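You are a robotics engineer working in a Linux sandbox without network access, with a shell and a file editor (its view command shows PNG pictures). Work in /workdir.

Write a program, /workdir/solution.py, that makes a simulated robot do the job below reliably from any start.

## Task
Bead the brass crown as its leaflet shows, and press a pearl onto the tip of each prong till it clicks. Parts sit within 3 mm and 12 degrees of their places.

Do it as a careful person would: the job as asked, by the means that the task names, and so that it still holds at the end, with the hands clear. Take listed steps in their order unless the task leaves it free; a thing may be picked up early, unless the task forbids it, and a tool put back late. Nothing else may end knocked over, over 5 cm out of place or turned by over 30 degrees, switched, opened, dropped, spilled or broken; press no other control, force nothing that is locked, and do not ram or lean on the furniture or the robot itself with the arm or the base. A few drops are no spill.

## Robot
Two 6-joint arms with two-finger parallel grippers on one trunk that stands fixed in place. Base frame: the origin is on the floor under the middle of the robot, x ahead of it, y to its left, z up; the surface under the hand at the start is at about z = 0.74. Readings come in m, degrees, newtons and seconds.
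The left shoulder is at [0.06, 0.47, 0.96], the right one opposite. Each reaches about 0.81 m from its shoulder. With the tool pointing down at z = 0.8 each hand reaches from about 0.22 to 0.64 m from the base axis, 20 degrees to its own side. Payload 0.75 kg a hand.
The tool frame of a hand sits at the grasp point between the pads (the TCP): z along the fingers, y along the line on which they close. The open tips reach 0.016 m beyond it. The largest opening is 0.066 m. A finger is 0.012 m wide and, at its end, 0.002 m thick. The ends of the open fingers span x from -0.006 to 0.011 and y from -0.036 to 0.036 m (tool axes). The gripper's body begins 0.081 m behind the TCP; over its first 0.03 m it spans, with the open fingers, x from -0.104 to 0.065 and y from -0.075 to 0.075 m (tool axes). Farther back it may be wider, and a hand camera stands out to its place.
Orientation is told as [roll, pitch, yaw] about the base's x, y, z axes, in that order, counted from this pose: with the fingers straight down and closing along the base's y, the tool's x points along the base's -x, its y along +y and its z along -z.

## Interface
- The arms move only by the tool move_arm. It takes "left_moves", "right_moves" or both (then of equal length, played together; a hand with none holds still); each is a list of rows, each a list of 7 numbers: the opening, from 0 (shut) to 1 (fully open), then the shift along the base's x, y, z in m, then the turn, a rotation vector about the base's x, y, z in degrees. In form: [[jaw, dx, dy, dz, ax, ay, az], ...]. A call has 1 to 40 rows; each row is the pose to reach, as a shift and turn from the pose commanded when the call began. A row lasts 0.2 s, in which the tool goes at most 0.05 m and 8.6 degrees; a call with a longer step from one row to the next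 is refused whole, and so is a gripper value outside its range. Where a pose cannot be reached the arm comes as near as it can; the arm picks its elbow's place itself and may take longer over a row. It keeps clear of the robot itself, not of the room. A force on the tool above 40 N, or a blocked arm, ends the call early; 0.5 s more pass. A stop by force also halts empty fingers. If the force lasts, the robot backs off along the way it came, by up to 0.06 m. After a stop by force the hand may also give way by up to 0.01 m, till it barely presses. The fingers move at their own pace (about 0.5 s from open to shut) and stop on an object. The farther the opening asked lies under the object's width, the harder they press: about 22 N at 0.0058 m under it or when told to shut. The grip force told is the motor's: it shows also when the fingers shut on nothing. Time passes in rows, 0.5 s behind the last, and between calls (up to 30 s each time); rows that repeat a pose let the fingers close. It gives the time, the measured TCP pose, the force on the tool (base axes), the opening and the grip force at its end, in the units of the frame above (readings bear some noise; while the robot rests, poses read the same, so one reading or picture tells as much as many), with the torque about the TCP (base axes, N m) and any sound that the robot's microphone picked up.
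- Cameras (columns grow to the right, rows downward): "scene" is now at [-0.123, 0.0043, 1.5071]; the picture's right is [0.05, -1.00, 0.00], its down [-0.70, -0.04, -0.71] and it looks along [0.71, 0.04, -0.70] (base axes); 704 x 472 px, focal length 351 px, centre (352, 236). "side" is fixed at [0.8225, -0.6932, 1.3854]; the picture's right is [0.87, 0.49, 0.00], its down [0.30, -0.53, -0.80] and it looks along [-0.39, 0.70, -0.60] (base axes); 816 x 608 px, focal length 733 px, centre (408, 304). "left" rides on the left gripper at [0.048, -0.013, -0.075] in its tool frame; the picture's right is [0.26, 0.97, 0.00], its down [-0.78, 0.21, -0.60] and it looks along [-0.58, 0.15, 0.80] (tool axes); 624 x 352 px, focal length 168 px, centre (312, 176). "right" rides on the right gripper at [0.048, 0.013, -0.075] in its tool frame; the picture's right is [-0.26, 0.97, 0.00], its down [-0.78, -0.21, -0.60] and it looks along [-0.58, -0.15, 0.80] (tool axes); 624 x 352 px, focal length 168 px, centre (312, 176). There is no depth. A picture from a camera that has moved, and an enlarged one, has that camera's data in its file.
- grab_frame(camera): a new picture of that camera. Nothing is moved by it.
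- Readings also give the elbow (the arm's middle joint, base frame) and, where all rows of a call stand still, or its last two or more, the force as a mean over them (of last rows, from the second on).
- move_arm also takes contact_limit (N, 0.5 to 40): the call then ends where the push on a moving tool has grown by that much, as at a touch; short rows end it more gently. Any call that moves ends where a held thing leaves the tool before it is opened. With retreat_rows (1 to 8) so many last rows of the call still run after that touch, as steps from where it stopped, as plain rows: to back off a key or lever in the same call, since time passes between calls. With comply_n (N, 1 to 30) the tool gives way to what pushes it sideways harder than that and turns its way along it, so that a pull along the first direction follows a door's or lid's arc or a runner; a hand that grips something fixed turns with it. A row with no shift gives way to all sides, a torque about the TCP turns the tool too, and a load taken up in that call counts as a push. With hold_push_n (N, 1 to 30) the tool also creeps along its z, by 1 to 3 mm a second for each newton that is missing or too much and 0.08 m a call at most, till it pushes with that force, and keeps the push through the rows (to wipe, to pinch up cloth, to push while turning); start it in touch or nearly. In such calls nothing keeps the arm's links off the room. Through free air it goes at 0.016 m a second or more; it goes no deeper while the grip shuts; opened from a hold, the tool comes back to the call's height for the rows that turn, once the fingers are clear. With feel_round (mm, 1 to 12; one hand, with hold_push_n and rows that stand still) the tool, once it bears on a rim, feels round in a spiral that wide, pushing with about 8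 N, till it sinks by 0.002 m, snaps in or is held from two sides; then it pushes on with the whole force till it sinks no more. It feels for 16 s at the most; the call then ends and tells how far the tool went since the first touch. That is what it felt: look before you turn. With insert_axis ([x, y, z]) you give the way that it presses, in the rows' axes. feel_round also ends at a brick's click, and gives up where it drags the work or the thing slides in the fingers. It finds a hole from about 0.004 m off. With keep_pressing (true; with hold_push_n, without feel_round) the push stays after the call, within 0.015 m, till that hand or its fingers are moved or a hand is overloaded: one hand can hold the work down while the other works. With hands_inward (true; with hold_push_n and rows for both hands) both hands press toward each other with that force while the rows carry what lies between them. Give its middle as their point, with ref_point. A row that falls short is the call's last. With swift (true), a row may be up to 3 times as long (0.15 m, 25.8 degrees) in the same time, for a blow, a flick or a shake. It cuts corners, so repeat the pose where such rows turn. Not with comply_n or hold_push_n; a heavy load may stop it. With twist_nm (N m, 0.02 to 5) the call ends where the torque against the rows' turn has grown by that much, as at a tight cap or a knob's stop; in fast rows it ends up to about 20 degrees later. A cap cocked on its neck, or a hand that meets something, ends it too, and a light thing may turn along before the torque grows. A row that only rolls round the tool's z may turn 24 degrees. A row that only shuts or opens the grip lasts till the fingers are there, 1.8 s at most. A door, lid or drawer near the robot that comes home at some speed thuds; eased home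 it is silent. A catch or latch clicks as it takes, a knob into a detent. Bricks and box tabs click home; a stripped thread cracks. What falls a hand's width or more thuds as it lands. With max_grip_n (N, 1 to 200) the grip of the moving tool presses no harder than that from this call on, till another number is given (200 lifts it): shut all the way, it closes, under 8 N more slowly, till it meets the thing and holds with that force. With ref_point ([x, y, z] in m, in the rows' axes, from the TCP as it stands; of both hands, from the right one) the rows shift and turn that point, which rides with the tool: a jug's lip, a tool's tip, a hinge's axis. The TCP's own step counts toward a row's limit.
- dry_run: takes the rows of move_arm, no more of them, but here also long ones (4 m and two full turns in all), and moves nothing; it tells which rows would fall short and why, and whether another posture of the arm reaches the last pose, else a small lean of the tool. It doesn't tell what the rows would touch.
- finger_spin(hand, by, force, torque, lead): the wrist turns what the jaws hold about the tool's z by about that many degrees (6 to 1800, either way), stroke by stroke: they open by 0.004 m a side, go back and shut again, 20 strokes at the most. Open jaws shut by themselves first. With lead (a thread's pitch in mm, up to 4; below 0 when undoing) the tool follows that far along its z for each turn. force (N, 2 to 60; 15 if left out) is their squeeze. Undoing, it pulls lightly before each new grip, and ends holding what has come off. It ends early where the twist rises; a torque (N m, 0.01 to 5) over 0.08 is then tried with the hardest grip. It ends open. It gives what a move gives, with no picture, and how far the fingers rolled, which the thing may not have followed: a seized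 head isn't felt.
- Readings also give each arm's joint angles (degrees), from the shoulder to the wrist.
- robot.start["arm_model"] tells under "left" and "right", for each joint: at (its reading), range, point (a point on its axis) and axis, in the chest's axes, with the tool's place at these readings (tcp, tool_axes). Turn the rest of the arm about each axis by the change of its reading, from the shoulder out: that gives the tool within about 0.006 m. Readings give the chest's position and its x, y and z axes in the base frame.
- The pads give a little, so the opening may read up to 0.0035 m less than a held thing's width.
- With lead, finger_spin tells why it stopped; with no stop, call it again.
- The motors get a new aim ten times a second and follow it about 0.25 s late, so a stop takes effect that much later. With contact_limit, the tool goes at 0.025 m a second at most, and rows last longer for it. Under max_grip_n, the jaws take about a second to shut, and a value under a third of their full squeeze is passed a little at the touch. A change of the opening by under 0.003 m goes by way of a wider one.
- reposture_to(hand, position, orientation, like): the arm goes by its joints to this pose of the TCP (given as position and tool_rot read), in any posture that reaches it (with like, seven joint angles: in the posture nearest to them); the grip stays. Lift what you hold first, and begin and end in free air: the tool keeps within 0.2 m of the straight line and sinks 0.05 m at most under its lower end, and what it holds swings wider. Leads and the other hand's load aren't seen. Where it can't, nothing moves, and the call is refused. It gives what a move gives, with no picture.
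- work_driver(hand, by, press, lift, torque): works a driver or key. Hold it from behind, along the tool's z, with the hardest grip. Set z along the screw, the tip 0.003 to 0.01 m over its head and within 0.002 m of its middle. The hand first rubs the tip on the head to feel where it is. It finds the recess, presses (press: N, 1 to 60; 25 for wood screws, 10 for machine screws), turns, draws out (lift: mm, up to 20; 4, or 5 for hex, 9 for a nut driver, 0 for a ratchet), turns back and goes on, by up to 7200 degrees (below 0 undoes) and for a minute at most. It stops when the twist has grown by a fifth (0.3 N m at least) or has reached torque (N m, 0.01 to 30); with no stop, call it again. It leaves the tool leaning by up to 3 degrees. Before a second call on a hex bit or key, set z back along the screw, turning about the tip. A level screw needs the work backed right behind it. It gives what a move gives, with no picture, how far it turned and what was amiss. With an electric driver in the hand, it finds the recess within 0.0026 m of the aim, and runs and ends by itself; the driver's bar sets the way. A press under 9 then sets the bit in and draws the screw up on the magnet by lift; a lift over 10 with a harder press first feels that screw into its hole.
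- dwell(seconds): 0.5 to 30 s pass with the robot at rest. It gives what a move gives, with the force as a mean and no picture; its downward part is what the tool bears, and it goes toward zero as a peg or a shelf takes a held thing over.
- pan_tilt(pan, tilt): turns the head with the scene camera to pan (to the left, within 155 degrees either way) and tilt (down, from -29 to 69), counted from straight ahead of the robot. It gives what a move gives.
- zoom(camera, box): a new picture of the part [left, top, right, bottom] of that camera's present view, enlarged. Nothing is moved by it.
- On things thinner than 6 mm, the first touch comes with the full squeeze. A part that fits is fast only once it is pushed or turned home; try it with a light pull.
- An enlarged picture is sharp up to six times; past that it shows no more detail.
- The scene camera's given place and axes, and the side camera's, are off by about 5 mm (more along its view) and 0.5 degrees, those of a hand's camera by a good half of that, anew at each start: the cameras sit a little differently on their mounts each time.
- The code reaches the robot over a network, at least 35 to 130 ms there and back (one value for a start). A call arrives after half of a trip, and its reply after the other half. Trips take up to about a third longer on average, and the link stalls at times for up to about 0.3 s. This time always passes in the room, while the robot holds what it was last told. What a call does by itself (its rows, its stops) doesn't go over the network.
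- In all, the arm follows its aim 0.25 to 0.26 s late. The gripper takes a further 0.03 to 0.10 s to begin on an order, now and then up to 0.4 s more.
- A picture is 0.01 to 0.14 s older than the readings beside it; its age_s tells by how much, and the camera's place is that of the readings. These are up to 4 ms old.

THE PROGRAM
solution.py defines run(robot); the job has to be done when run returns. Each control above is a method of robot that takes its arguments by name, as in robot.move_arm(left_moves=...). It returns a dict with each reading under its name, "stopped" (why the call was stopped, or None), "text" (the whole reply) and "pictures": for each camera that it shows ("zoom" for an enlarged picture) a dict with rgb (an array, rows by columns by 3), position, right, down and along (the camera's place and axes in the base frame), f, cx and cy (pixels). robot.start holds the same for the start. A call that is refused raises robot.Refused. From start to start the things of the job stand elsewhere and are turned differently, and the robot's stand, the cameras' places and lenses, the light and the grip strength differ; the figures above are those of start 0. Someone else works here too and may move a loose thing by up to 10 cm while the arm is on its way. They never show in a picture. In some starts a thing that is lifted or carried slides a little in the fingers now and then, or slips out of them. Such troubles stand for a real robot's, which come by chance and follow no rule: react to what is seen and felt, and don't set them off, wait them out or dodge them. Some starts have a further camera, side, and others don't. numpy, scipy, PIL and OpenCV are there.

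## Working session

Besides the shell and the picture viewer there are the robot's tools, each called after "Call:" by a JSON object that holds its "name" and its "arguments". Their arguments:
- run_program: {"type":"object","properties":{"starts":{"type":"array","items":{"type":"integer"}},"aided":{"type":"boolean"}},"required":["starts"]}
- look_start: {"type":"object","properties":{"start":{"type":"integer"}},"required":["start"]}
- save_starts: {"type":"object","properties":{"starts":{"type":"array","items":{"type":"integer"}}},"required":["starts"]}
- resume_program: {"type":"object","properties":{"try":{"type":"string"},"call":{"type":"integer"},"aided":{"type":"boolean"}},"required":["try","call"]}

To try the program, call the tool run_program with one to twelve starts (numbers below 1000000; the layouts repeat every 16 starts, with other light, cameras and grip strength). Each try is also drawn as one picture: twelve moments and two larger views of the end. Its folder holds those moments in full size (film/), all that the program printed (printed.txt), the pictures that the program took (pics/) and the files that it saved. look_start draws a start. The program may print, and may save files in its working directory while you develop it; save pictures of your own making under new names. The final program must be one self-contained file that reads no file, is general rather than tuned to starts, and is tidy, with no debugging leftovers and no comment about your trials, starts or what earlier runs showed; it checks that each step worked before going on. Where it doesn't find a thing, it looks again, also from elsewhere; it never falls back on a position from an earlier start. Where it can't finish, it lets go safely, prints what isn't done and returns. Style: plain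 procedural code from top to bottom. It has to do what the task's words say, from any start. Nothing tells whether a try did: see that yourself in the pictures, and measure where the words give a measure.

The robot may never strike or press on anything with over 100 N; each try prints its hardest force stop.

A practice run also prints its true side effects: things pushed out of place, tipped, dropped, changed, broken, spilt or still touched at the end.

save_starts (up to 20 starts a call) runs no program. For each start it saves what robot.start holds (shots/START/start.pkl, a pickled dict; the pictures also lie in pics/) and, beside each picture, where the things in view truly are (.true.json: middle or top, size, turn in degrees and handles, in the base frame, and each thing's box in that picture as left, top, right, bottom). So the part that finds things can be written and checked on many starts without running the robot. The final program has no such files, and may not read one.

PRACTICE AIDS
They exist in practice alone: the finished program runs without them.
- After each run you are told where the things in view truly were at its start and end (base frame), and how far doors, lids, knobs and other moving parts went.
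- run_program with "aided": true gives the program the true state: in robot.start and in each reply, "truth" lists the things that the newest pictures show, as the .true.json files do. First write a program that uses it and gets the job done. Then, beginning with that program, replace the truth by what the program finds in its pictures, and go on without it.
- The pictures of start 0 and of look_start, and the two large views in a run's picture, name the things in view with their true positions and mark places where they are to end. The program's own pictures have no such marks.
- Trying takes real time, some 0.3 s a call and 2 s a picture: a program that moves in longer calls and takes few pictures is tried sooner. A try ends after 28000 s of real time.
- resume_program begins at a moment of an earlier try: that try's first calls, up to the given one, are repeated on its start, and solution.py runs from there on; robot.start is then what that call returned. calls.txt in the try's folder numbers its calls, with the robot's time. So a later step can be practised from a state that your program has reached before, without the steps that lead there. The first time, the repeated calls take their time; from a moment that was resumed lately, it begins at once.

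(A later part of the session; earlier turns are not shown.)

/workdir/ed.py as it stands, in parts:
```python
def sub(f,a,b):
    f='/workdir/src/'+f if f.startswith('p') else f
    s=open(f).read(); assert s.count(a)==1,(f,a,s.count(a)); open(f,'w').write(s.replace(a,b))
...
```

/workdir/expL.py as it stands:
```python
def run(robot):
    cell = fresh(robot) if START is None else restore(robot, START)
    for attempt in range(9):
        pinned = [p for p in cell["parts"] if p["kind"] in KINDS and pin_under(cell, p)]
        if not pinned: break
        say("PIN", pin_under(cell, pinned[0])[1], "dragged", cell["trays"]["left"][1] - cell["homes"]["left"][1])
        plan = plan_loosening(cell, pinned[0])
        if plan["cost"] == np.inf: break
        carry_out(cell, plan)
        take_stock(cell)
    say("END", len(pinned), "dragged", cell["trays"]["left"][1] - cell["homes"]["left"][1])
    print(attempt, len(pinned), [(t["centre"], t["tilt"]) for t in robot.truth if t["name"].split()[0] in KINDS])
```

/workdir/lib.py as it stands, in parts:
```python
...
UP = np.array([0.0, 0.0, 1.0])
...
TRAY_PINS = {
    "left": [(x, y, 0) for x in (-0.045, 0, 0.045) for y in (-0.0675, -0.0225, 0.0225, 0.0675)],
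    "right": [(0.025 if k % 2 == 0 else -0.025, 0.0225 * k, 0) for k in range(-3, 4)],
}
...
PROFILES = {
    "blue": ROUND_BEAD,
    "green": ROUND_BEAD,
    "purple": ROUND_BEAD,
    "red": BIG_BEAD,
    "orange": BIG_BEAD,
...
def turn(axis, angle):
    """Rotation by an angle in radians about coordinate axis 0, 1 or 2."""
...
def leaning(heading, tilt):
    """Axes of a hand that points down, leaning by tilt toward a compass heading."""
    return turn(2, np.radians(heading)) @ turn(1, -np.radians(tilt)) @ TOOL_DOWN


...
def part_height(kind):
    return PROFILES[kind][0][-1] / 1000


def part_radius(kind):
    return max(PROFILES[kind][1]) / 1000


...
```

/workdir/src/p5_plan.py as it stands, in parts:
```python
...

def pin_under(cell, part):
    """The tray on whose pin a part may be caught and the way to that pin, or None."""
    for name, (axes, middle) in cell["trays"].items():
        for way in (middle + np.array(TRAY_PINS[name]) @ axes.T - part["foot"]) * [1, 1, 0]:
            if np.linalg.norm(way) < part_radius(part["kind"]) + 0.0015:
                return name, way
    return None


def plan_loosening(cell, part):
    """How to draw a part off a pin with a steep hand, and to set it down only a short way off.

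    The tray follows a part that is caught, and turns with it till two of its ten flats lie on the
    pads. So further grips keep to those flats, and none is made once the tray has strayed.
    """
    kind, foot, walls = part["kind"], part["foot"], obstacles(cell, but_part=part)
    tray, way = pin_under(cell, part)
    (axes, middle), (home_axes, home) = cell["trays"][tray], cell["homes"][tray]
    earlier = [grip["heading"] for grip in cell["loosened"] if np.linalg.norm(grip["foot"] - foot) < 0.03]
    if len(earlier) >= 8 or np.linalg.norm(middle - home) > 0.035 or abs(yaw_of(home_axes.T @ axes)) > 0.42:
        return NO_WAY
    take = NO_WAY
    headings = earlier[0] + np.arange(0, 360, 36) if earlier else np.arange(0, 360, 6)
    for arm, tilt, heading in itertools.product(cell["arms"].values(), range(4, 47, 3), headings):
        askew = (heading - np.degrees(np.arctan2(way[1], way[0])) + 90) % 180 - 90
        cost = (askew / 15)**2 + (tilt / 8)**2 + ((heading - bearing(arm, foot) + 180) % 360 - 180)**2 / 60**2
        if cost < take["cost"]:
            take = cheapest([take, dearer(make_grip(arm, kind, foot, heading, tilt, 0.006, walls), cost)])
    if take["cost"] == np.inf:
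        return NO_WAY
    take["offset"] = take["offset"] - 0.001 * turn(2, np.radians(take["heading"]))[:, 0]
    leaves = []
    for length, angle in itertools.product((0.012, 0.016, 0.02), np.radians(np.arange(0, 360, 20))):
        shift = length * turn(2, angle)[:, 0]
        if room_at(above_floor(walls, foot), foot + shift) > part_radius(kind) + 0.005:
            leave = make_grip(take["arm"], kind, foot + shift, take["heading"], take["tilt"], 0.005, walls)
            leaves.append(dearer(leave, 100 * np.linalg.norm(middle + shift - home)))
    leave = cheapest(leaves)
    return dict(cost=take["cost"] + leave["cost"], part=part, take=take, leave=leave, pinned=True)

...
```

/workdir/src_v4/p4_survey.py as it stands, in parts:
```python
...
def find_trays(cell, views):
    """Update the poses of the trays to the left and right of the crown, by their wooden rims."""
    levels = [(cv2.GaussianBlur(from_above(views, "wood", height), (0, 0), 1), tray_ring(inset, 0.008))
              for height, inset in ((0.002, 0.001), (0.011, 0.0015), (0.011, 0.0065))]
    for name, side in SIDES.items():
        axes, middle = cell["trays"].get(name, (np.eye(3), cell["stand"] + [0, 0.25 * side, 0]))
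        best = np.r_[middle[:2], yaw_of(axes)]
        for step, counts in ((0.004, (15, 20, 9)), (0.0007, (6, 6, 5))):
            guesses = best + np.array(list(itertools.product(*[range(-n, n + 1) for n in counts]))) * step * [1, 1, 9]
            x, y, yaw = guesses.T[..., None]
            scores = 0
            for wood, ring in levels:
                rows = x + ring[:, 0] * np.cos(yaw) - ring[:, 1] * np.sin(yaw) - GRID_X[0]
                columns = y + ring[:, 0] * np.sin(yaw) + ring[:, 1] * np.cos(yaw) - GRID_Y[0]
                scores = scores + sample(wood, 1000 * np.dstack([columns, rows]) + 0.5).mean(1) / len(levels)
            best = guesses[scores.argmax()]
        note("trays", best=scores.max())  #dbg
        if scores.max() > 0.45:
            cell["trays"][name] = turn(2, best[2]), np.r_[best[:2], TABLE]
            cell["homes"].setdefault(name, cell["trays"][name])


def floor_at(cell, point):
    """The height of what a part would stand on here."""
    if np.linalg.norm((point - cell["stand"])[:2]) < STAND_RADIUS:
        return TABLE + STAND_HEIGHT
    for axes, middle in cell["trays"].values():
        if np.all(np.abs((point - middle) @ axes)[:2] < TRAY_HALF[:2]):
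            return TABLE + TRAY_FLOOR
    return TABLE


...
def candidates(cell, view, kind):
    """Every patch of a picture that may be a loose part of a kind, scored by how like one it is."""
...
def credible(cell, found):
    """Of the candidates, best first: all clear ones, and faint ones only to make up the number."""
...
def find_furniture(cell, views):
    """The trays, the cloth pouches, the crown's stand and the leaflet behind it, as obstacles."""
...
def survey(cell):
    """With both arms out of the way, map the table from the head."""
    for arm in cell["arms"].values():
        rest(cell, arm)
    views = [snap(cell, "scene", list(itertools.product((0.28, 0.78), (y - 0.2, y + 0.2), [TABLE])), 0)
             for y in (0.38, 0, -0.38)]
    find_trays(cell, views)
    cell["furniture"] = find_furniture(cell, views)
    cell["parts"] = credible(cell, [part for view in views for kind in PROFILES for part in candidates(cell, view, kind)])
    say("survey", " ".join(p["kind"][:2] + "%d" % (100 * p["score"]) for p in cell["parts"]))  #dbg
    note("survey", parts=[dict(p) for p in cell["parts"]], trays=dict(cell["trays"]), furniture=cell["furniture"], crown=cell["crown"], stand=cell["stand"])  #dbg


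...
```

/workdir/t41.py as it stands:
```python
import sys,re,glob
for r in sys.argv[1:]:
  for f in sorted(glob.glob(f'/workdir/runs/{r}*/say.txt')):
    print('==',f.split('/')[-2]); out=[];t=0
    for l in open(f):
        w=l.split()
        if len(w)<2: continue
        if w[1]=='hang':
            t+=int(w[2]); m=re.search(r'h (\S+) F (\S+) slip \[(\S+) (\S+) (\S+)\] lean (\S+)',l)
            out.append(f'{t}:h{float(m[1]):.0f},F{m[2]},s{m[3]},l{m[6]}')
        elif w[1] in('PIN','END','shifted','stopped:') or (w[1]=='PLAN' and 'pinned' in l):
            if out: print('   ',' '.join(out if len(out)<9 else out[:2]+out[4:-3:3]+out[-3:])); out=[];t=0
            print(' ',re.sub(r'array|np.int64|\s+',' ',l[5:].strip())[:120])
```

```bash
cd /workdir && cp -r src src_v5 && cat ed.py && python3 - <<'E'
from ed import *
sub('p5_plan.py','''def pin_under(cell, part):
    """The tray on whose pin a part may be caught and the way to that pin, or None."""
    for name, (axes, middle) in cell["trays"].items():
        for way in (middle + np.array(TRAY_PINS[name]) @ axes.T - part["foot"]) * [1, 1, 0]:
            if np.linalg.norm(way) < part_radius(part["kind"]) + 0.0015:
                return name, way
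    return None


''','')
sub('p4_survey.py','''def floor_at(cell, point):''','''def pin_under(cell, part):
    """The tray on whose pin a part may be caught and the way to that pin, or None."""
    for name, (axes, middle) in cell["trays"].items():
        for way in (middle + np.array(TRAY_PINS[name]) @ axes.T - part["foot"]) * [1, 1, 0]:
            if np.linalg.norm(way) < part_radius(part["kind"]):
                return name, way
    return None


def refine_trays(cell):
    """The beads that the leaflet doesn't ask for sit on pins, which places their tray more finely."""
    pins = [pin_under(cell, part) for part in cell["parts"] if part["kind"] in ("orange", "purple")]
    for name, (axes, middle) in cell["trays"].items():
        ways = [way for tray, way in filter(None, pins) if tray == name]
        cell["trays"][name] = axes, middle - sum(ways) / max(len(ways), 1)
        cell["homes"].setdefault(name, cell["trays"][name])


def floor_at(cell, point):''')
sub('p4_survey.py','''            cell["homes"].setdefault(name, cell["trays"][name])


def pin_under''','''

def pin_under''')
sub('p4_survey.py','''    cell["furniture"] = find_furniture(cell, views)
    cell["parts"] = credible(cell, [part for view in views for kind in PROFILES for part in candidates(cell, view, kind)])
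''','''    cell["parts"] = credible(cell, [part for view in views for kind in PROFILES for part in candidates(cell, view, kind)])
    refine_trays(cell)
    cell["furniture"] = find_furniture(cell, views)
''')
sub('p5_plan.py','''        cost = (askew / 15)**2 + (tilt / 8)**2 +''','''        cost = (askew / 15)**2 + ((tilt - 8) / 6)**2 +''')
sub('p5_plan.py','''    take["offset"] = take["offset"] - 0.001 * turn(2, np.radians(take["heading"]))[:, 0]
''','''    deep = UP * part_height(kind) / 2 + leaning(take["heading"], take["tilt"]) @ [0.008, 0, 0.007]
    take["offset"] = np.r_[deep[:2], max(deep[2], take["offset"][2])]
''')
E
echo "START=None;KINDS=('red',)" > st.py; python3 build.py dev expcommon.py st.py expL.py; grep -n "def find_trays" -A24 src/p4_survey.py | tail -8
```

```text
def sub(f,a,b):
    f='/workdir/src/'+f if f.startswith('p') else f
    s=open(f).read(); assert s.count(a)==1,(f,a,s.count(a)); open(f,'w').write(s.replace(a,b))
def between(f,a,b,new):
    f='/workdir/src/'+f if f.startswith('p') else f
    s=open(f).read(); i=s.index(a); j=s.index(b,i) if b else len(s); open(f,'w').write(s[:i]+new+s[j:])
38-        if scores.max() > 0.45:
39-            cell["trays"][name] = turn(2, best[2]), np.r_[best[:2], TABLE]
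40-
41-
42-def pin_under(cell, part):
43-    """The tray on whose pin a part may be caught and the way to that pin, or None."""
44-    for name, (axes, middle) in cell["trays"].items():
45-        for way in (middle + np.array(TRAY_PINS[name]) @ axes.T - part["foot"]) * [1, 1, 0]:
```

Call:
{"name": "run_program", "arguments": {"starts": [5,37,69,10,26,58], "aided": true}}

```text
start 5: the program ran to its end; ended at 238 s after 65 calls; force stops 0; side effects: none; picture: runs/056_start5/film.png
truly, at the start (base frame, m): blue crown bead middle [0.432, 0.099, 0.747], turned 105.0 degrees; green crown bead middle [0.449, -0.008, 0.747], turned 128.0 degrees; red crown bead middle [0.339, 0.136, 0.749], turned -117.0 degrees; green crown bead middle [0.547, 0.389, 0.747], turned 155.0 degrees; red crown bead middle [0.526, 0.256, 0.756], turned 54.0 degrees; yellow crown bead middle [0.446, -0.067, 0.745], turned -53.0 degrees; red crown bead middle [0.599, 0.338, 0.749], turned 74.0 degrees; green crown bead middle [0.439, 0.146, 0.747], turned -96.0 degrees; blue crown bead middle [0.477, 0.357, 0.747], turned -35.0 degrees; pearl middle [0.451, -0.427, 0.747], turned -97.0 degrees; pearl middle [0.525, -0.439, 0.747], turned 62.0 degrees; pearl middle [0.565, -0.431, 0.747], turned 44.0 degrees; pearl middle [0.408, -0.133, 0.747], turned 129.0 degrees; pearl middle [0.349, -0.256, 0.747], turned 147.0 degrees; pearl middle [0.44, -0.186, 0.747], turned -72.0 degrees; pearl middle [0.659, -0.171, 0.747], turned -122.0 degrees
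truly, at the end (base frame, m): blue crown bead middle [0.432, 0.099, 0.747], turned 105.0 degrees; green crown bead middle [0.449, -0.008, 0.747], turned 128.0 degrees; red crown bead middle [0.339, 0.136, 0.749], turned -117.0 degrees; green crown bead middle [0.547, 0.389, 0.747], turned 155.0 degrees; red crown bead middle [0.517, 0.242, 0.755], turned 21.0 degrees; yellow crown bead middle [0.446, -0.067, 0.745], turned -53.0 degrees; red crown bead middle [0.599, 0.338, 0.749], turned 74.0 degrees; green crown bead middle [0.439, 0.146, 0.747], turned -96.0 degrees; blue crown bead middle [0.477, 0.357, 0.747], turned -35.0 degrees; pearl middle [0.451, -0.427, 0.747], turned -97.0 degrees; pearl middle [0.525, -0.439, 0.747], turned 62.0 degrees; pearl middle [0.565, -0.431, 0.747], turned 44.0 degrees; pearl middle [0.408, -0.133, 0.747], turned 129.0 degrees; pearl middle [0.349, -0.256, 0.747], turned 147.0 degrees; pearl middle [0.44, -0.186, 0.747], turned -72.0 degrees; pearl middle [0.659, -0.171, 0.747], turned -122.0 degrees
1 0 [([0.339, 0.136, 0.749], 0), ([0.517, 0.242, 0.755], 0), ([0.599, 0.338, 0.749], 0)]
wall 569 cpu 38

start 37: the program ran to its end; ended at 183 s after 83 calls; force stops 0; side effects: none; picture: runs/056_start37/film.png
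truly, at the start (base frame, m): blue crown bead middle [0.432, 0.099, 0.747], turned 105.0 degrees; green crown bead middle [0.449, -0.008, 0.747], turned 128.0 degrees; red crown bead middle [0.339, 0.136, 0.749], turned -117.0 degrees; green crown bead middle [0.547, 0.389, 0.747], turned 155.0 degrees; red crown bead middle [0.526, 0.256, 0.756], turned 54.0 degrees; yellow crown bead middle [0.446, -0.067, 0.745], turned -53.0 degrees; red crown bead middle [0.599, 0.338, 0.749], turned 74.0 degrees; green crown bead middle [0.439, 0.146, 0.747], turned -96.0 degrees; blue crown bead middle [0.477, 0.357, 0.747], turned -35.0 degrees; pearl middle [0.451, -0.427, 0.747], turned -97.0 degrees; pearl middle [0.525, -0.439, 0.747], turned 62.0 degrees; pearl middle [0.565, -0.431, 0.747], turned 44.0 degrees; pearl middle [0.408, -0.133, 0.747], turned 129.0 degrees; pearl middle [0.349, -0.256, 0.747], turned 147.0 degrees; pearl middle [0.44, -0.186, 0.747], turned -72.0 degrees; pearl middle [0.659, -0.171, 0.747], turned -122.0 degrees
truly, at the end (base frame, m): blue crown bead middle [0.432, 0.099, 0.747], turned 105.0 degrees; green crown bead middle [0.449, -0.008, 0.747], turned 128.0 degrees; red crown bead middle [0.339, 0.136, 0.749], turned -117.0 degrees; green crown bead middle [0.547, 0.389, 0.747], turned 155.0 degrees; red crown bead middle [0.52, 0.242, 0.755], turned 64.0 degrees; yellow crown bead middle [0.446, -0.067, 0.745], turned -53.0 degrees; red crown bead middle [0.599, 0.338, 0.749], turned 74.0 degrees; green crown bead middle [0.439, 0.146, 0.747], turned -96.0 degrees; blue crown bead middle [0.477, 0.357, 0.747], turned -35.0 degrees; pearl middle [0.451, -0.427, 0.747], turned -97.0 degrees; pearl middle [0.525, -0.439, 0.747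], turned 62.0 degrees; pearl middle [0.565, -0.431, 0.747], turned 44.0 degrees; pearl middle [0.408, -0.133, 0.747], turned 129.0 degrees; pearl middle [0.349, -0.256, 0.747], turned 147.0 degrees; pearl middle [0.44, -0.186, 0.747], turned -72.0 degrees; pearl middle [0.659, -0.171, 0.747], turned -122.0 degrees
2 0 [([0.339, 0.136, 0.749], 0), ([0.52, 0.242, 0.755], 0), ([0.599, 0.338, 0.749], 0)]
wall 503 cpu 49

start 69: the program ran to its end; ended at 169 s after 80 calls; force stops 0; side effects: none; picture: runs/056_start69/film.png
truly, at the start (base frame, m): blue crown bead middle [0.432, 0.099, 0.747], turned 105.0 degrees; green crown bead middle [0.449, -0.008, 0.747], turned 128.0 degrees; red crown bead middle [0.339, 0.136, 0.749], turned -117.0 degrees; green crown bead middle [0.546, 0.389, 0.747], turned 155.0 degrees; red crown bead middle [0.526, 0.256, 0.756], turned 54.0 degrees; yellow crown bead middle [0.446, -0.067, 0.745], turned -52.0 degrees; red crown bead middle [0.598, 0.338, 0.749], turned 74.0 degrees; green crown bead middle [0.439, 0.146, 0.747], turned -96.0 degrees; blue crown bead middle [0.477, 0.357, 0.747], turned -35.0 degrees; pearl middle [0.451, -0.427, 0.747], turned -97.0 degrees; pearl middle [0.525, -0.439, 0.747], turned 62.0 degrees; pearl middle [0.566, -0.431, 0.747], turned 44.0 degrees; pearl middle [0.408, -0.133, 0.747], turned 129.0 degrees; pearl middle [0.349, -0.256, 0.747], turned 147.0 degrees; pearl middle [0.44, -0.186, 0.747], turned -72.0 degrees; pearl middle [0.659, -0.17, 0.747], turned -122.0 degrees
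truly, at the end (base frame, m): blue crown bead middle [0.432, 0.099, 0.747], turned 105.0 degrees; green crown bead middle [0.449, -0.008, 0.747], turned 128.0 degrees; red crown bead middle [0.339, 0.136, 0.749], turned -117.0 degrees; green crown bead middle [0.546, 0.389, 0.747], turned 155.0 degrees; red crown bead middle [0.498, 0.193, 0.755], turned 32.0 degrees; yellow crown bead middle [0.446, -0.067, 0.745], turned -52.0 degrees; red crown bead middle [0.598, 0.338, 0.749], turned 74.0 degrees; green crown bead middle [0.439, 0.146, 0.747], turned -96.0 degrees; blue crown bead middle [0.477, 0.357, 0.747], turned -35.0 degrees; pearl middle [0.451, -0.427, 0.747], turned -97.0 degrees; pearl middle [0.525, -0.439, 0.747], turned 62.0 degrees; pearl middle [0.566, -0.431, 0.747], turned 44.0 degrees; pearl middle [0.408, -0.133, 0.747], turned 129.0 degrees; pearl middle [0.349, -0.256, 0.747], turned 147.0 degrees; pearl middle [0.44, -0.186, 0.747], turned -72.0 degrees; pearl middle [0.659, -0.17, 0.747], turned -122.0 degrees
2 0 [([0.339, 0.136, 0.749], 0), ([0.498, 0.193, 0.755], 90), ([0.598, 0.338, 0.749], 0)]
wall 472 cpu 47

start 10: the program ran to its end; ended at 91 s after 46 calls; force stops 0; side effects: none; picture: runs/056_start10/film.png
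truly, at the start (base frame, m): blue crown bead middle [0.701, 0.291, 0.747], turned 83.0 degrees; green crown bead middle [0.53, 0.299, 0.753], turned 48.0 degrees; red crown bead middle [0.415, 0.012, 0.749], turned -14.0 degrees; green crown bead middle [0.43, 0.387, 0.747], turned 77.0 degrees; red crown bead middle [0.619, 0.272, 0.756], turned -94.0 degrees; yellow crown bead middle [0.568, 0.446, 0.745], turned 104.0 degrees; red crown bead middle [0.635, 0.449, 0.749], turned -78.0 degrees; green crown bead middle [0.41, 0.051, 0.747], turned 117.0 degrees; blue crown bead middle [0.433, 0.263, 0.747], turned -119.0 degrees; pearl middle [0.572, -0.076, 0.747], turned -66.0 degrees; pearl middle [0.352, -0.129, 0.747], turned 24.0 degrees; pearl middle [0.503, -0.376, 0.747], turned -73.0 degrees; pearl middle [0.583, -0.346, 0.747], turned -137.0 degrees; pearl middle [0.614, -0.211, 0.753], turned -114.0 degrees; pearl middle [0.452, -0.285, 0.747], turned -67.0 degrees; pearl middle [0.525, -0.259, 0.753], turned 11.0 degrees
truly, at the end (base frame, m): blue crown bead middle [0.701, 0.291, 0.747], turned 83.0 degrees; green crown bead middle [0.554, 0.341, 0.753], turned 31.0 degrees; red crown bead middle [0.415, 0.012, 0.749], turned -14.0 degrees; green crown bead middle [0.43, 0.387, 0.747], turned 77.0 degrees; red crown bead middle [0.628, 0.282, 0.757], turned -108.0 degrees; yellow crown bead middle [0.568, 0.448, 0.745], turned 99.0 degrees; red crown bead middle [0.635, 0.449, 0.749], turned -78.0 degrees; green crown bead middle [0.41, 0.051, 0.747], turned 117.0 degrees; blue crown bead middle [0.433, 0.263, 0.747], turned -119.0 degrees; pearl middle [0.572, -0.076, 0.747], turned -66.0 degrees; pearl middle [0.352, -0.129, 0.747], turned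 24.0 degrees; pearl middle [0.503, -0.376, 0.747], turned -73.0 degrees; pearl middle [0.583, -0.346, 0.747], turned -137.0 degrees; pearl middle [0.614, -0.211, 0.753], turned -114.0 degrees; pearl middle [0.452, -0.285, 0.747], turned -67.0 degrees; pearl middle [0.525, -0.259, 0.753], turned 11.0 degrees
1 1 [([0.415, 0.012, 0.749], 0), ([0.628, 0.282, 0.757], 11), ([0.635, 0.449, 0.749], 0)]
wall 302 cpu 35

start 26: the program ran to its end; ended at 88 s after 46 calls; force stops 0; side effects: none; picture: runs/056_start26/film.png
truly, at the start (base frame, m): blue crown bead middle [0.701, 0.291, 0.747], turned 83.0 degrees; green crown bead middle [0.53, 0.299, 0.753], turned 48.0 degrees; red crown bead middle [0.415, 0.012, 0.749], turned -14.0 degrees; green crown bead middle [0.429, 0.387, 0.747], turned 77.0 degrees; red crown bead middle [0.619, 0.272, 0.756], turned -94.0 degrees; yellow crown bead middle [0.567, 0.447, 0.745], turned 105.0 degrees; red crown bead middle [0.635, 0.449, 0.749], turned -78.0 degrees; green crown bead middle [0.41, 0.051, 0.747], turned 117.0 degrees; blue crown bead middle [0.433, 0.263, 0.747], turned -119.0 degrees; pearl middle [0.572, -0.076, 0.747], turned -66.0 degrees; pearl middle [0.352, -0.129, 0.747], turned 24.0 degrees; pearl middle [0.503, -0.376, 0.747], turned -73.0 degrees; pearl middle [0.583, -0.346, 0.747], turned -137.0 degrees; pearl middle [0.614, -0.211, 0.753], turned -114.0 degrees; pearl middle [0.452, -0.285, 0.747], turned -67.0 degrees; pearl middle [0.525, -0.259, 0.753], turned 11.0 degrees
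truly, at the end (base frame, m): blue crown bead middle [0.701, 0.291, 0.747], turned 83.0 degrees; green crown bead middle [0.53, 0.299, 0.753], turned 48.0 degrees; red crown bead middle [0.415, 0.012, 0.749], turned -14.0 degrees; green crown bead middle [0.429, 0.387, 0.747], turned 77.0 degrees; red crown bead middle [0.615, 0.278, 0.755], turned -98.0 degrees; yellow crown bead middle [0.567, 0.447, 0.745], turned 105.0 degrees; red crown bead middle [0.635, 0.449, 0.749], turned -78.0 degrees; green crown bead middle [0.41, 0.051, 0.747], turned 117.0 degrees; blue crown bead middle [0.433, 0.263, 0.747], turned -119.0 degrees; pearl middle [0.572, -0.076, 0.747], turned -66.0 degrees; pearl middle [0.352, -0.129, 0.747], turned 24.0 degrees; pearl middle [0.503, -0.376, 0.747], turned -73.0 degrees; pearl middle [0.583, -0.346, 0.747], turned -137.0 degrees; pearl middle [0.614, -0.211, 0.753], turned -114.0 degrees; pearl middle [0.452, -0.285, 0.747], turned -67.0 degrees; pearl middle [0.525, -0.259, 0.753], turned 11.0 degrees
1 0 [([0.415, 0.012, 0.749], 0), ([0.615, 0.278, 0.755], 0), ([0.635, 0.449, 0.749], 0)]
wall 258 cpu 33

start 58: the program ran to its end; ended at 115 s after 53 calls; force stops 0; side effects: none; picture: runs/056_start58/film.png
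truly, at the start (base frame, m): blue crown bead middle [0.701, 0.291, 0.747], turned 83.0 degrees; green crown bead middle [0.53, 0.299, 0.753], turned 48.0 degrees; red crown bead middle [0.415, 0.012, 0.749], turned -14.0 degrees; green crown bead middle [0.43, 0.387, 0.747], turned 77.0 degrees; red crown bead middle [0.619, 0.272, 0.756], turned -94.0 degrees; yellow crown bead middle [0.568, 0.446, 0.745], turned 104.0 degrees; red crown bead middle [0.635, 0.449, 0.749], turned -78.0 degrees; green crown bead middle [0.41, 0.051, 0.747], turned 117.0 degrees; blue crown bead middle [0.433, 0.263, 0.747], turned -119.0 degrees; pearl middle [0.572, -0.076, 0.747], turned -66.0 degrees; pearl middle [0.352, -0.129, 0.747], turned 24.0 degrees; pearl middle [0.503, -0.376, 0.747], turned -73.0 degrees; pearl middle [0.583, -0.346, 0.747], turned -137.0 degrees; pearl middle [0.614, -0.211, 0.753], turned -114.0 degrees; pearl middle [0.452, -0.285, 0.747], turned -67.0 degrees; pearl middle [0.525, -0.259, 0.753], turned 11.0 degrees
truly, at the end (base frame, m): blue crown bead middle [0.701, 0.291, 0.747], turned 83.0 degrees; green crown bead middle [0.513, 0.273, 0.753], turned 62.0 degrees; red crown bead middle [0.415, 0.012, 0.749], turned -14.0 degrees; green crown bead middle [0.43, 0.387, 0.747], turned 77.0 degrees; red crown bead middle [0.623, 0.273, 0.755], turned -83.0 degrees; yellow crown bead middle [0.568, 0.446, 0.745], turned 104.0 degrees; red crown bead middle [0.635, 0.449, 0.749], turned -78.0 degrees; green crown bead middle [0.41, 0.051, 0.747], turned 117.0 degrees; blue crown bead middle [0.433, 0.263, 0.747], turned -119.0 degrees; pearl middle [0.572, -0.076, 0.747], turned -66.0 degrees; pearl middle [0.352, -0.129, 0.747], turned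 24.0 degrees; pearl middle [0.503, -0.376, 0.747], turned -73.0 degrees; pearl middle [0.583, -0.346, 0.747], turned -137.0 degrees; pearl middle [0.614, -0.211, 0.753], turned -114.0 degrees; pearl middle [0.452, -0.285, 0.747], turned -67.0 degrees; pearl middle [0.525, -0.259, 0.753], turned 11.0 degrees
1 0 [([0.415, 0.012, 0.749], 0), ([0.623, 0.273, 0.755], 0), ([0.635, 0.449, 0.749], 0)]
wall 345 cpu 33
```

```bash
cd /workdir && python3 t41.py 056 | cut -c1-250; python3 t42.py 056 | cut -c1-460
```

```text
== 056_start10
  PIN [-4.2 -4.4 -0.0] dragged [0.0 0.0 0.0]
  PLAN left red [620.7 268.2 746.0] [622.8 280.1 746.0] tilt 7 room 0.0063 0.0051 pinned 42
    3:h2,F-5.2,s1.8,l-4 6:h3,F-4.1,s1.5,l-6 9:h5,F-3.6,s0.4,l-6 12:h5,F-3.4,s0.4,l0
  PIN [-0.9 -2.8 -0.0] dragged [24.0 26.8 0.0]
  END 1 dragged [24.0 26.8 0.0]
== 056_start26
  PIN [-5.1 -4.6 -0.0] dragged [0.0 0.0 0.0]
  PLAN left red [613.7 263.5 746.0] [611.6 275.3 746.0] tilt 16 room 0.0027 0.0056 pinned 282
    3:h2,F-6.5,s-2.0,l0 6:h2,F-5.8,s-3.0,l0 9:h3,F-5.4,s-3.8,l0
  END 0 dragged [-0.0 0.0 0.0]
== 056_start37
  PIN [2.7 4.4 -0.0] dragged [0.0 0.0 0.0]
  PLAN left red [527.3 252.5 746.0] [529.4 240.7 746.0] tilt 7 room 0.0052 0.0062 pinned 246
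    3:h1,F-4.0,s1.4,l-6 6:h3,F-3.5,s2.2,l-6 9:h4,F-5.5,s3.5,l-8
  PIN [-0.6 4.5 -0.0] dragged [8.8 17.0 0.0]
  PLAN left red [526.2 256.5 746.0] [529.0 240.8 746.0] tilt 7 room 0.0060 0.0052 pinned 282
    3:h2,F-8.1,s-0.6,l-2 6:h3,F-7.8,s-0.4,l-2 15:h5,F-5.9,s0.6,l2 33:h7,F-4.0,s-0.7,l0 39:h8,F-3.6,s-0.5,l4 54:h10,F-2.0,s-1.3,l0
  END 0 dragged [-0.2 -4.9 0.0]
== 056_start5
  PIN [2.7 4.6 -0.0] dragged [0.0 0.0 0.0]
  PLAN left red [525.6 268.2 746.0] [527.7 256.4 746.0] tilt 7 room 0.0052 0.0063 pinned 246
    3:h1,F-8.2,s0.1,l-2 6:h2,F-7.4,s0.2,l-2 15:h4,F-5.3,s0.0,l-4 33:h7,F-3.8,s0.1,l-2 69:h9,F-2.2,s0.1,l-2 84:h10,F-1.8,s0.1,l-4 114:h10,F-1.6,s0.1,l-4 144:h10,F-1.4,s-0.9,l-40
  END 0 dragged [-8.3 -8.7 0.0]
== 056_start58
  PIN [-5.1 -4.8 -0.0] dragged [0.0 0.0 0.0]
  PLAN left red [617.7 277.5 746.0] [619.8 289.3 746.0] tilt 10 room 0.0055 0.0042 pinned 42
    3:h0,F-7.2,s0.3,l-4 6:h1,F-6.5,s0.5,l-6 9:h2,F-5.9,s0.5,l-8 12:h3,F-5.5,s0.6,l-8 15:h3,F-5.0,s0.7,l-10 21:h4,F-4.2,s1.1,l-10 27:h6,F-3.4,s1.9,l-12 33:h6,F-2.8,s3.3,l-14
  END 0 dragged [0.0 2.5 0.0]
== 056_start69
  PIN [2.6 4.2 -0.0] dragged [0.0 0.0 0.0]
  PLAN left red [522.9 259.9 746.0] [525.0 248.1 746.0] tilt 7 room 0.0053 0.0061 pinned 246
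    3:h4,F-4.2,s-0.3,l0
  PIN [2.0 5.3 -0.0] dragged [-6.7 -7.3 0.0]
  PLAN left red [514.1 249.5 746.0] [516.2 237.6 746.0] tilt 7 room 0.0057 0.0061 pinned 246
    3:h1,F-7.5,s0.1,l-2 6:h2,F-2.0,s0.3,l-6 15:h4,F-5.0,s0.8,l-12 27:h7,F-3.2,s-1.0,l-18 33:h7,F-2.5,s0.2,l-12 39:h8,F-2.2,s-2.0,l0
  END 0 dragged [-15.1 -20.2 0.0]
== runs/056_start10
   H42 T7 at 8.0,8.6 y-94 | h0,0: 1,0 z6 t2 y-86 g18.7 | h-3,2: -2,3 z7 t2 y-102 g18.3 | h-2,3: 0,3 z7 t4 y-102 g18.3 | h-1,5: 3,2 z7 t6 y-102 g18.4 | h-3,5: 13,1 z7 t9 y-109 g1.2 | end 13,1 t11 y-108
== runs/056_start26
   H282 T16 at 8.6,7.4 y-94 | h0,0: -5,0 z6 t0 y-98 g18.2 | h-1,1: -7,-3 z7 t1 y-98 g18.2 | h-1,2: -7,-3 z8 t1 y-98 g18.2 | h-1,3: -7,-3 z9 t1 y-98 g18.2 | end -7,-3 t0 y-98
== runs/056_start37
   H246 T7 at 7.3,6.7 y54 | h0,0: 1,0 z6 t0 y57 g18.1 | h0,1: 0,-4 z7 t3 y67 g18.0 | h0,3: -1,-4 z7 t3 y67 g18.0 | h0,4: -3,-3 z7 t5 y67 g18.1 | end -3,-3 t5 y76
   H282 T7 at 8.4,7.4 y77 | h0,0: -1,0 z7 t3 y67 g17.9 | h-2,2: -1,-3 z6 t2 y66 g18.1 | h-2,3: -1,-3 z6 t2 y66 g18.1 | h-2,3: -1,-3 z6 t3 y66 g18.1 | h-2,4: -1,-3 z7 t3 y66 g18.1 | h-2,5: -1,-3 z7 t3 y66 g18.1 | h-1,10: 17,-9 z5 t0 y64 g0.0 | end 17,-9 t0 y64
== runs/056_start5
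   H246 T7 at 7.5,7.5 y54 | h0,0: 0,0 z6 t1 y59 g17.8 | h0,1: 1,-5 z7 t2 y58 g17.8 | h0,2: 1,-4 z8 t2 y58 g17.8 | h0,3: 0,-4 z9 t2 y58 g17.8 | h0,4: 0,-4 z10 t1 y58 g17.8 | h0,4: 0,-4 z10 t1 y58 g17.8 | h-2,10: 16,-3 z5 t0 y21 g0.0 | end 16,-3 t0 y21
== runs/056_start58
   H42 T10 at 9.0,6.7 y-94 | h0,0: -1,0 z7 t1 y-100 g18.1 | h-2,0: -3,3 z7 t1 y-101 g17.7 | h-2,1: -3,3 z7 t2 y-101 g18.0 | h-3,2: -3,3 z8 t3 y-102 g18.1 | h-3,3: -4,2 z9 t5 y-101 g18.1 | h-2,3: -4,2 z9 t6 y-102 g18.0 | h-3,6: -6,1 z10 t14 y-100 g18.0 | end 4,-2 t0 y-83
== runs/056_start69
   H246 T7 at 8.4,8.9 y54 | h0,0: 2,0 z6 t2 y66 g18.5 | h-2,4: 13,-4 z6 t2 y66 g0.2 | end 13,-4 t2 y66
   H246 T7 at 7.7,7.8 y66 | h0,0: 0,0 z6 t2 y67 g18.2 | h-0,1: 1,-4 z7 t2 y66 g17.9 | h-1,2: 1,-4 z7 t4 y67 g17.9 | h-1,3: 0,-3 z8 t7 y67 g18.0 | h-1,4: 0,-3 z8 t9 y66 g18.0 | h-1,4: 1,-3 z8 t11 y67 g18.0 | h-1,7: 6,-2 z8 t28 y65 g18.2 | h-1,7: 6,-2 z9 t36 y65 g18.2
```

```bash
cd /workdir && for s in 5 37 69 10; do echo == $s; grep -E "hang|PLAN|gap" runs/056_start$s/say.txt | sed 's/np.int64//' | cut -c1-110 | tail -16; done; cat t39.py t16.py
```

```text
== 5
  18 PLAN left red [525.6 268.2 746.0] [527.7 256.4 746.0] tilt 7 room 0.0052 0.0063 pinned 246
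  27 gap 0.0178
  31 hang 3 h 1.0 F -8.2 slip [0.1 0.2 0.0] lean -2 gap 0.0178
  33 hang 3 h 2.0 F -7.4 slip [0.2 0.2 0.1] lean -2 gap 0.0178
  35 hang 3 h 2.8 F -6.7 slip [0.1 0.2 -0.0] lean -4 gap 0.0178
  37 hang 3 h 3.6 F -5.8 slip [0.2 0.2 0.1] lean -2 gap 0.0178
  39 hang 3 h 4.4 F -5.3 slip [0.0 0.2 -0.0] lean -4 gap 0.0178
  41 hang 6 h 5.3 F -4.7 slip [0.1 0.2 0.0] lean -2 gap 0.0178
  43 hang 6 h 6.2 F -4.2 slip [0.1 0.2 0.0] lean -4 gap 0.0178
  45 hang 6 h 7.0 F -3.8 slip [0.1 0.2 0.1] lean -2 gap 0.0178
  47 hang 6 h 7.5 F -3.2 slip [0.1 0.1 0.0] lean -4 gap 0.0178
  49 hang 15 h 8.5 F -2.7 slip [0.2 0.1 0.1] lean -2 gap 0.0178
  51 hang 15 h 9.0 F -2.2 slip [0.1 0.1 0.1] lean -2 gap 0.0178
  53 hang 15 h 9.6 F -1.8 slip [0.1 0.1 0.1] lean -4 gap 0.0178
  55 hang 30 h 10.0 F -1.6 slip [0.1 0.1 0.0] lean -4 gap 0.0178
  57 hang 30 h 10.3 F -1.4 slip [-0.9 0.6 -0.8] lean -40 gap 0.0000
== 37
  28 gap 0.0181
  32 hang 3 h 1.4 F -4.0 slip [1.4 0.1 1.0] lean -6 gap 0.0180
  34 hang 3 h 2.6 F -3.5 slip [2.2 0.1 1.6] lean -6 gap 0.0180
  36 hang 3 h 3.6 F -5.5 slip [3.5 0.2 2.5] lean -8 gap 0.0181
  44 PLAN left red [526.2 256.5 746.0] [529.0 240.8 746.0] tilt 7 room 0.0060 0.0052 pinned 282
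  53 gap 0.0179
  57 hang 3 h 1.9 F -8.1 slip [-0.6 0.1 -0.5] lean -2 gap 0.0181
  59 hang 3 h 2.7 F -7.8 slip [-0.4 -0.0 -0.3] lean -2 gap 0.0181
  61 hang 3 h 3.3 F -7.1 slip [-0.2 -0.1 -0.1] lean -2 gap 0.0181
  63 hang 3 h 4.2 F -6.7 slip [-0.1 -0.4 0.0] lean -2 gap 0.0181
  65 hang 3 h 4.8 F -5.9 slip [0.6 -0.2 0.5] lean 2 gap 0.0181
  67 hang 6 h 5.7 F -5.3 slip [-0.7 -0.1 -0.5] lean 2 gap 0.0175
  69 hang 6 h 6.6 F -4.5 slip [-0.5 -0.8 -0.2] lean 4 gap 0.0175
  71 hang 6 h 7.2 F -4.0 slip [-0.7 -0.1 -0.5] lean 0 gap 0.0175
  73 hang 6 h 7.8 F -3.6 slip [-0.5 -0.8 -0.2] lean 4 gap 0.0175
  75 hang 15 h 9.7 F -2.0 slip [-1.3 0.3 -1.0] lean 0 gap 0.0000
== 69
  18 PLAN left red [522.9 259.9 746.0] [525.0 248.1 746.0] tilt 7 room 0.0053 0.0061 pinned 246
  30 gap 0.0185
  34 hang 3 h 3.9 F -4.2 slip [-0.3 -1.6 0.1] lean 0 gap 0.0002
  42 PLAN left red [514.1 249.5 746.0] [516.2 237.6 746.0] tilt 7 room 0.0057 0.0061 pinned 246
  52 gap 0.0182
  56 hang 3 h 1.3 F -7.5 slip [0.1 0.0 0.1] lean -2 gap 0.0179
  58 hang 3 h 2.5 F -2.0 slip [0.3 -0.0 0.3] lean -6 gap 0.0179
  60 hang 3 h 3.0 F -6.1 slip [0.6 0.1 0.4] lean -8 gap 0.0180
  62 hang 3 h 3.7 F -5.5 slip [0.6 0.0 0.4] lean -10 gap 0.0180
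  64 hang 3 h 4.3 F -5.0 slip [0.8 -0.1 0.6] lean -12 gap 0.0180
  66 hang 6 h 5.5 F -4.1 slip [-1.3 -1.6 -0.6] lean -16 gap 0.0180
  68 hang 6 h 6.6 F -3.2 slip [-1.0 -1.7 -0.4] lean -18 gap 0.0182
  70 hang 6 h 7.3 F -2.5 slip [0.2 -1.3 0.4] lean -12 gap 0.0182
  72 hang 6 h 7.9 F -2.2 slip [-2.0 -1.7 -1.1] lean 0 gap 0.0001
== 10
  18 PLAN left red [620.7 268.2 746.0] [622.8 280.1 746.0] tilt 7 room 0.0063 0.0051 pinned 42
  28 gap 0.0187
  32 hang 3 h 2.4 F -5.2 slip [1.8 -0.3 1.4] lean -4 gap 0.0183
  34 hang 3 h 3.4 F -4.1 slip [1.5 -0.3 1.2] lean -6 gap 0.0183
  36 hang 3 h 4.6 F -3.6 slip [0.4 -0.5 0.4] lean -6 gap 0.0184
  38 hang 3 h 5.4 F -3.4 slip [0.4 -1.9 0.6] lean 0 gap 0.0012
from tools import *
import sys
Z=sorted(glob.glob(f'runs/{sys.argv[1]}/pics/*_zoom.png'))
Z=Z[-int(sys.argv[2]):]
ims=[cv2.resize(cv2.imread(z),(468,264),interpolation=cv2.INTER_AREA) for z in Z]
ims+=[0*ims[0]]*(-len(ims)%3)
cv2.imwrite('pics/m.png',np.vstack([np.hstack(ims[k:k+3]) for k in range(0,len(ims),3)]))
# truth trace of one kind over a call range
from tools import *
import sys
L=load(sys.argv[1]);a,b=int(sys.argv[2]),int(sys.argv[3]);kinds=sys.argv[4].split(',') if len(sys.argv)>4 else [];n=0
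last={}
for e in L:
    if e['tag']=='call': n=e['n']
    if not a<=n<=b: continue
    if e['tag']=='call':
        r=e['r'];h=[k[:-6] for k in e['kw'] if k.endswith('_moves')] or [e['kw'].get('camera') or e['kw'].get('hand')];h=h[0]
        s='%d %s %s t%.1f'%(n,e['name'][:4],h,r.get('time',0))
        if h in SIDES and h+'_position' in r: s+=' rows%d p%s F%s g%.1f'%(len(e['kw'].get(h+'_moves',[])),np.round(np.array(r[h+'_position'])*1000,1),r[h+'_force'],1000*r[h+'_finger_gap'])
        print(s,r.get('stopped') or '',r.get('heard') or '')
        for i,t in enumerate(r.get('truth') or []):
            if t['name'].split()[0] in kinds:
                k=(t['name'],tuple(t['centre']),t['tilt'])
                if k not in last: print('       ',t['name'].split()[0],t['centre'],'tilt',t['tilt'])
                last[k]=1
    if e['tag']=='say': print('   >>',e['text'][5:110])
    if e['tag']=='travel': print('   travel',e['height'])
    if e['tag']=='crownfit': print('   crown',None if e['pose'] is None else e['pose'][1],round(e['share'],2),e['seen'])
    if e['tag']=='locate': print('   locate share %.2f like %.2f'%(e['share'],e['likeness']),e['foot'],((e['foot']-e['guess'])*1000).round(1))
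```

```bash
cd /workdir && grep -n "def loosen" -B2 -A32 src_v4/p6_job.py | cut -c1-170; ls -t exp*.py | head -30; for f in $(ls -tr exp*.py | tail -16); do echo "$f: $(grep -v '^\s*$' $f | wc -l) lines"; done
```

```text
111-
112-
113:def loosen(cell, plan, held):
114-    """Lift the held part off a pin and put it beside it. Rocking works one free that is caught."""
115-    arm, kind = plan["take"]["arm"], plan["part"]["kind"]
116-    cell["loosened"].append((kind, plan["take"]["foot"]))
117-    for _ in range(5 * plan["rock"]):
118-        if holding(arm, kind):
119-            sway(cell, arm, held_middle(arm, kind, held), hand_directions(arm)[0], ROCKING, 10)
120-            snap(cell, arm["name"], toe_of(arm) + 0.006 * UP, 0.03); say("rocked", arm["gap"], toe_of(arm))  #dbg
121-    if holding(arm, kind):
122-        glide(cell, arm, 0.012 * UP, 0.003)
123-        snap(cell, arm["name"], toe_of(arm) + 0.006 * UP, 0.05); say("lifted", arm["gap"], toe_of(arm))  #dbg
124-        glide(cell, arm, plan["leave"]["foot"] - plan["take"]["foot"], 0.004)
125-        lower_to_rest(cell, arm, kind)
126-    let_go(cell, arm, plan["leave"]["jaw"])
127-
128-
129-# ---------------------------------------------------------------- threading
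130-
131-def hide_threaded(cell, view, crown):
132-    for kind, foot in threaded(cell, crown):
133-        hide(view, 1.1 * part_body(kind) + foot)
134-
135-
136-def sight_prong(cell, arm, load):
137-    """From one picture, update where the part lies in the hand and where the crown stands."""
138-    if not holding(arm, load["kind"]):
139-        return False
140-    kind, crown = load["kind"], load["crown"]
141-    toe, axes = hand_pose(arm, arm["now"])
142-    cups = crown[1] + CUPS[np.abs(np.arange(7) - np.clip(load["prong"], 2, 4)) <= 2] @ crown[0].T
143-    lens = camera(cell, arm["name"])
144-    cups = cups[(cups - lens["eye"]) @ lens["axes"][:, 2] > 0.06]
145-    view = snap(cell, arm["name"], np.vstack([cups - 0.01 * UP, toe]), 0.018)
expL.py
expS.py
expR.py
expQ.py
expM.py
expcommon.py
expO.py
expN.py
expP.py
expK.py
expI.py
expJ.py
expH.py
expG.py
expF.py
expE.py
expD.py
expC.py
expB.py
expA.py
exp.py
expE.py: 59 lines
expF.py: 64 lines
expG.py: 41 lines
expH.py: 44 lines
expJ.py: 28 lines
expI.py: 45 lines
expK.py: 52 lines
expP.py: 18 lines
expN.py: 43 lines
expO.py: 32 lines
expcommon.py: 25 lines
expM.py: 51 lines
expQ.py: 35 lines
expR.py: 42 lines
expS.py: 42 lines
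expL.py: 12 lines
```

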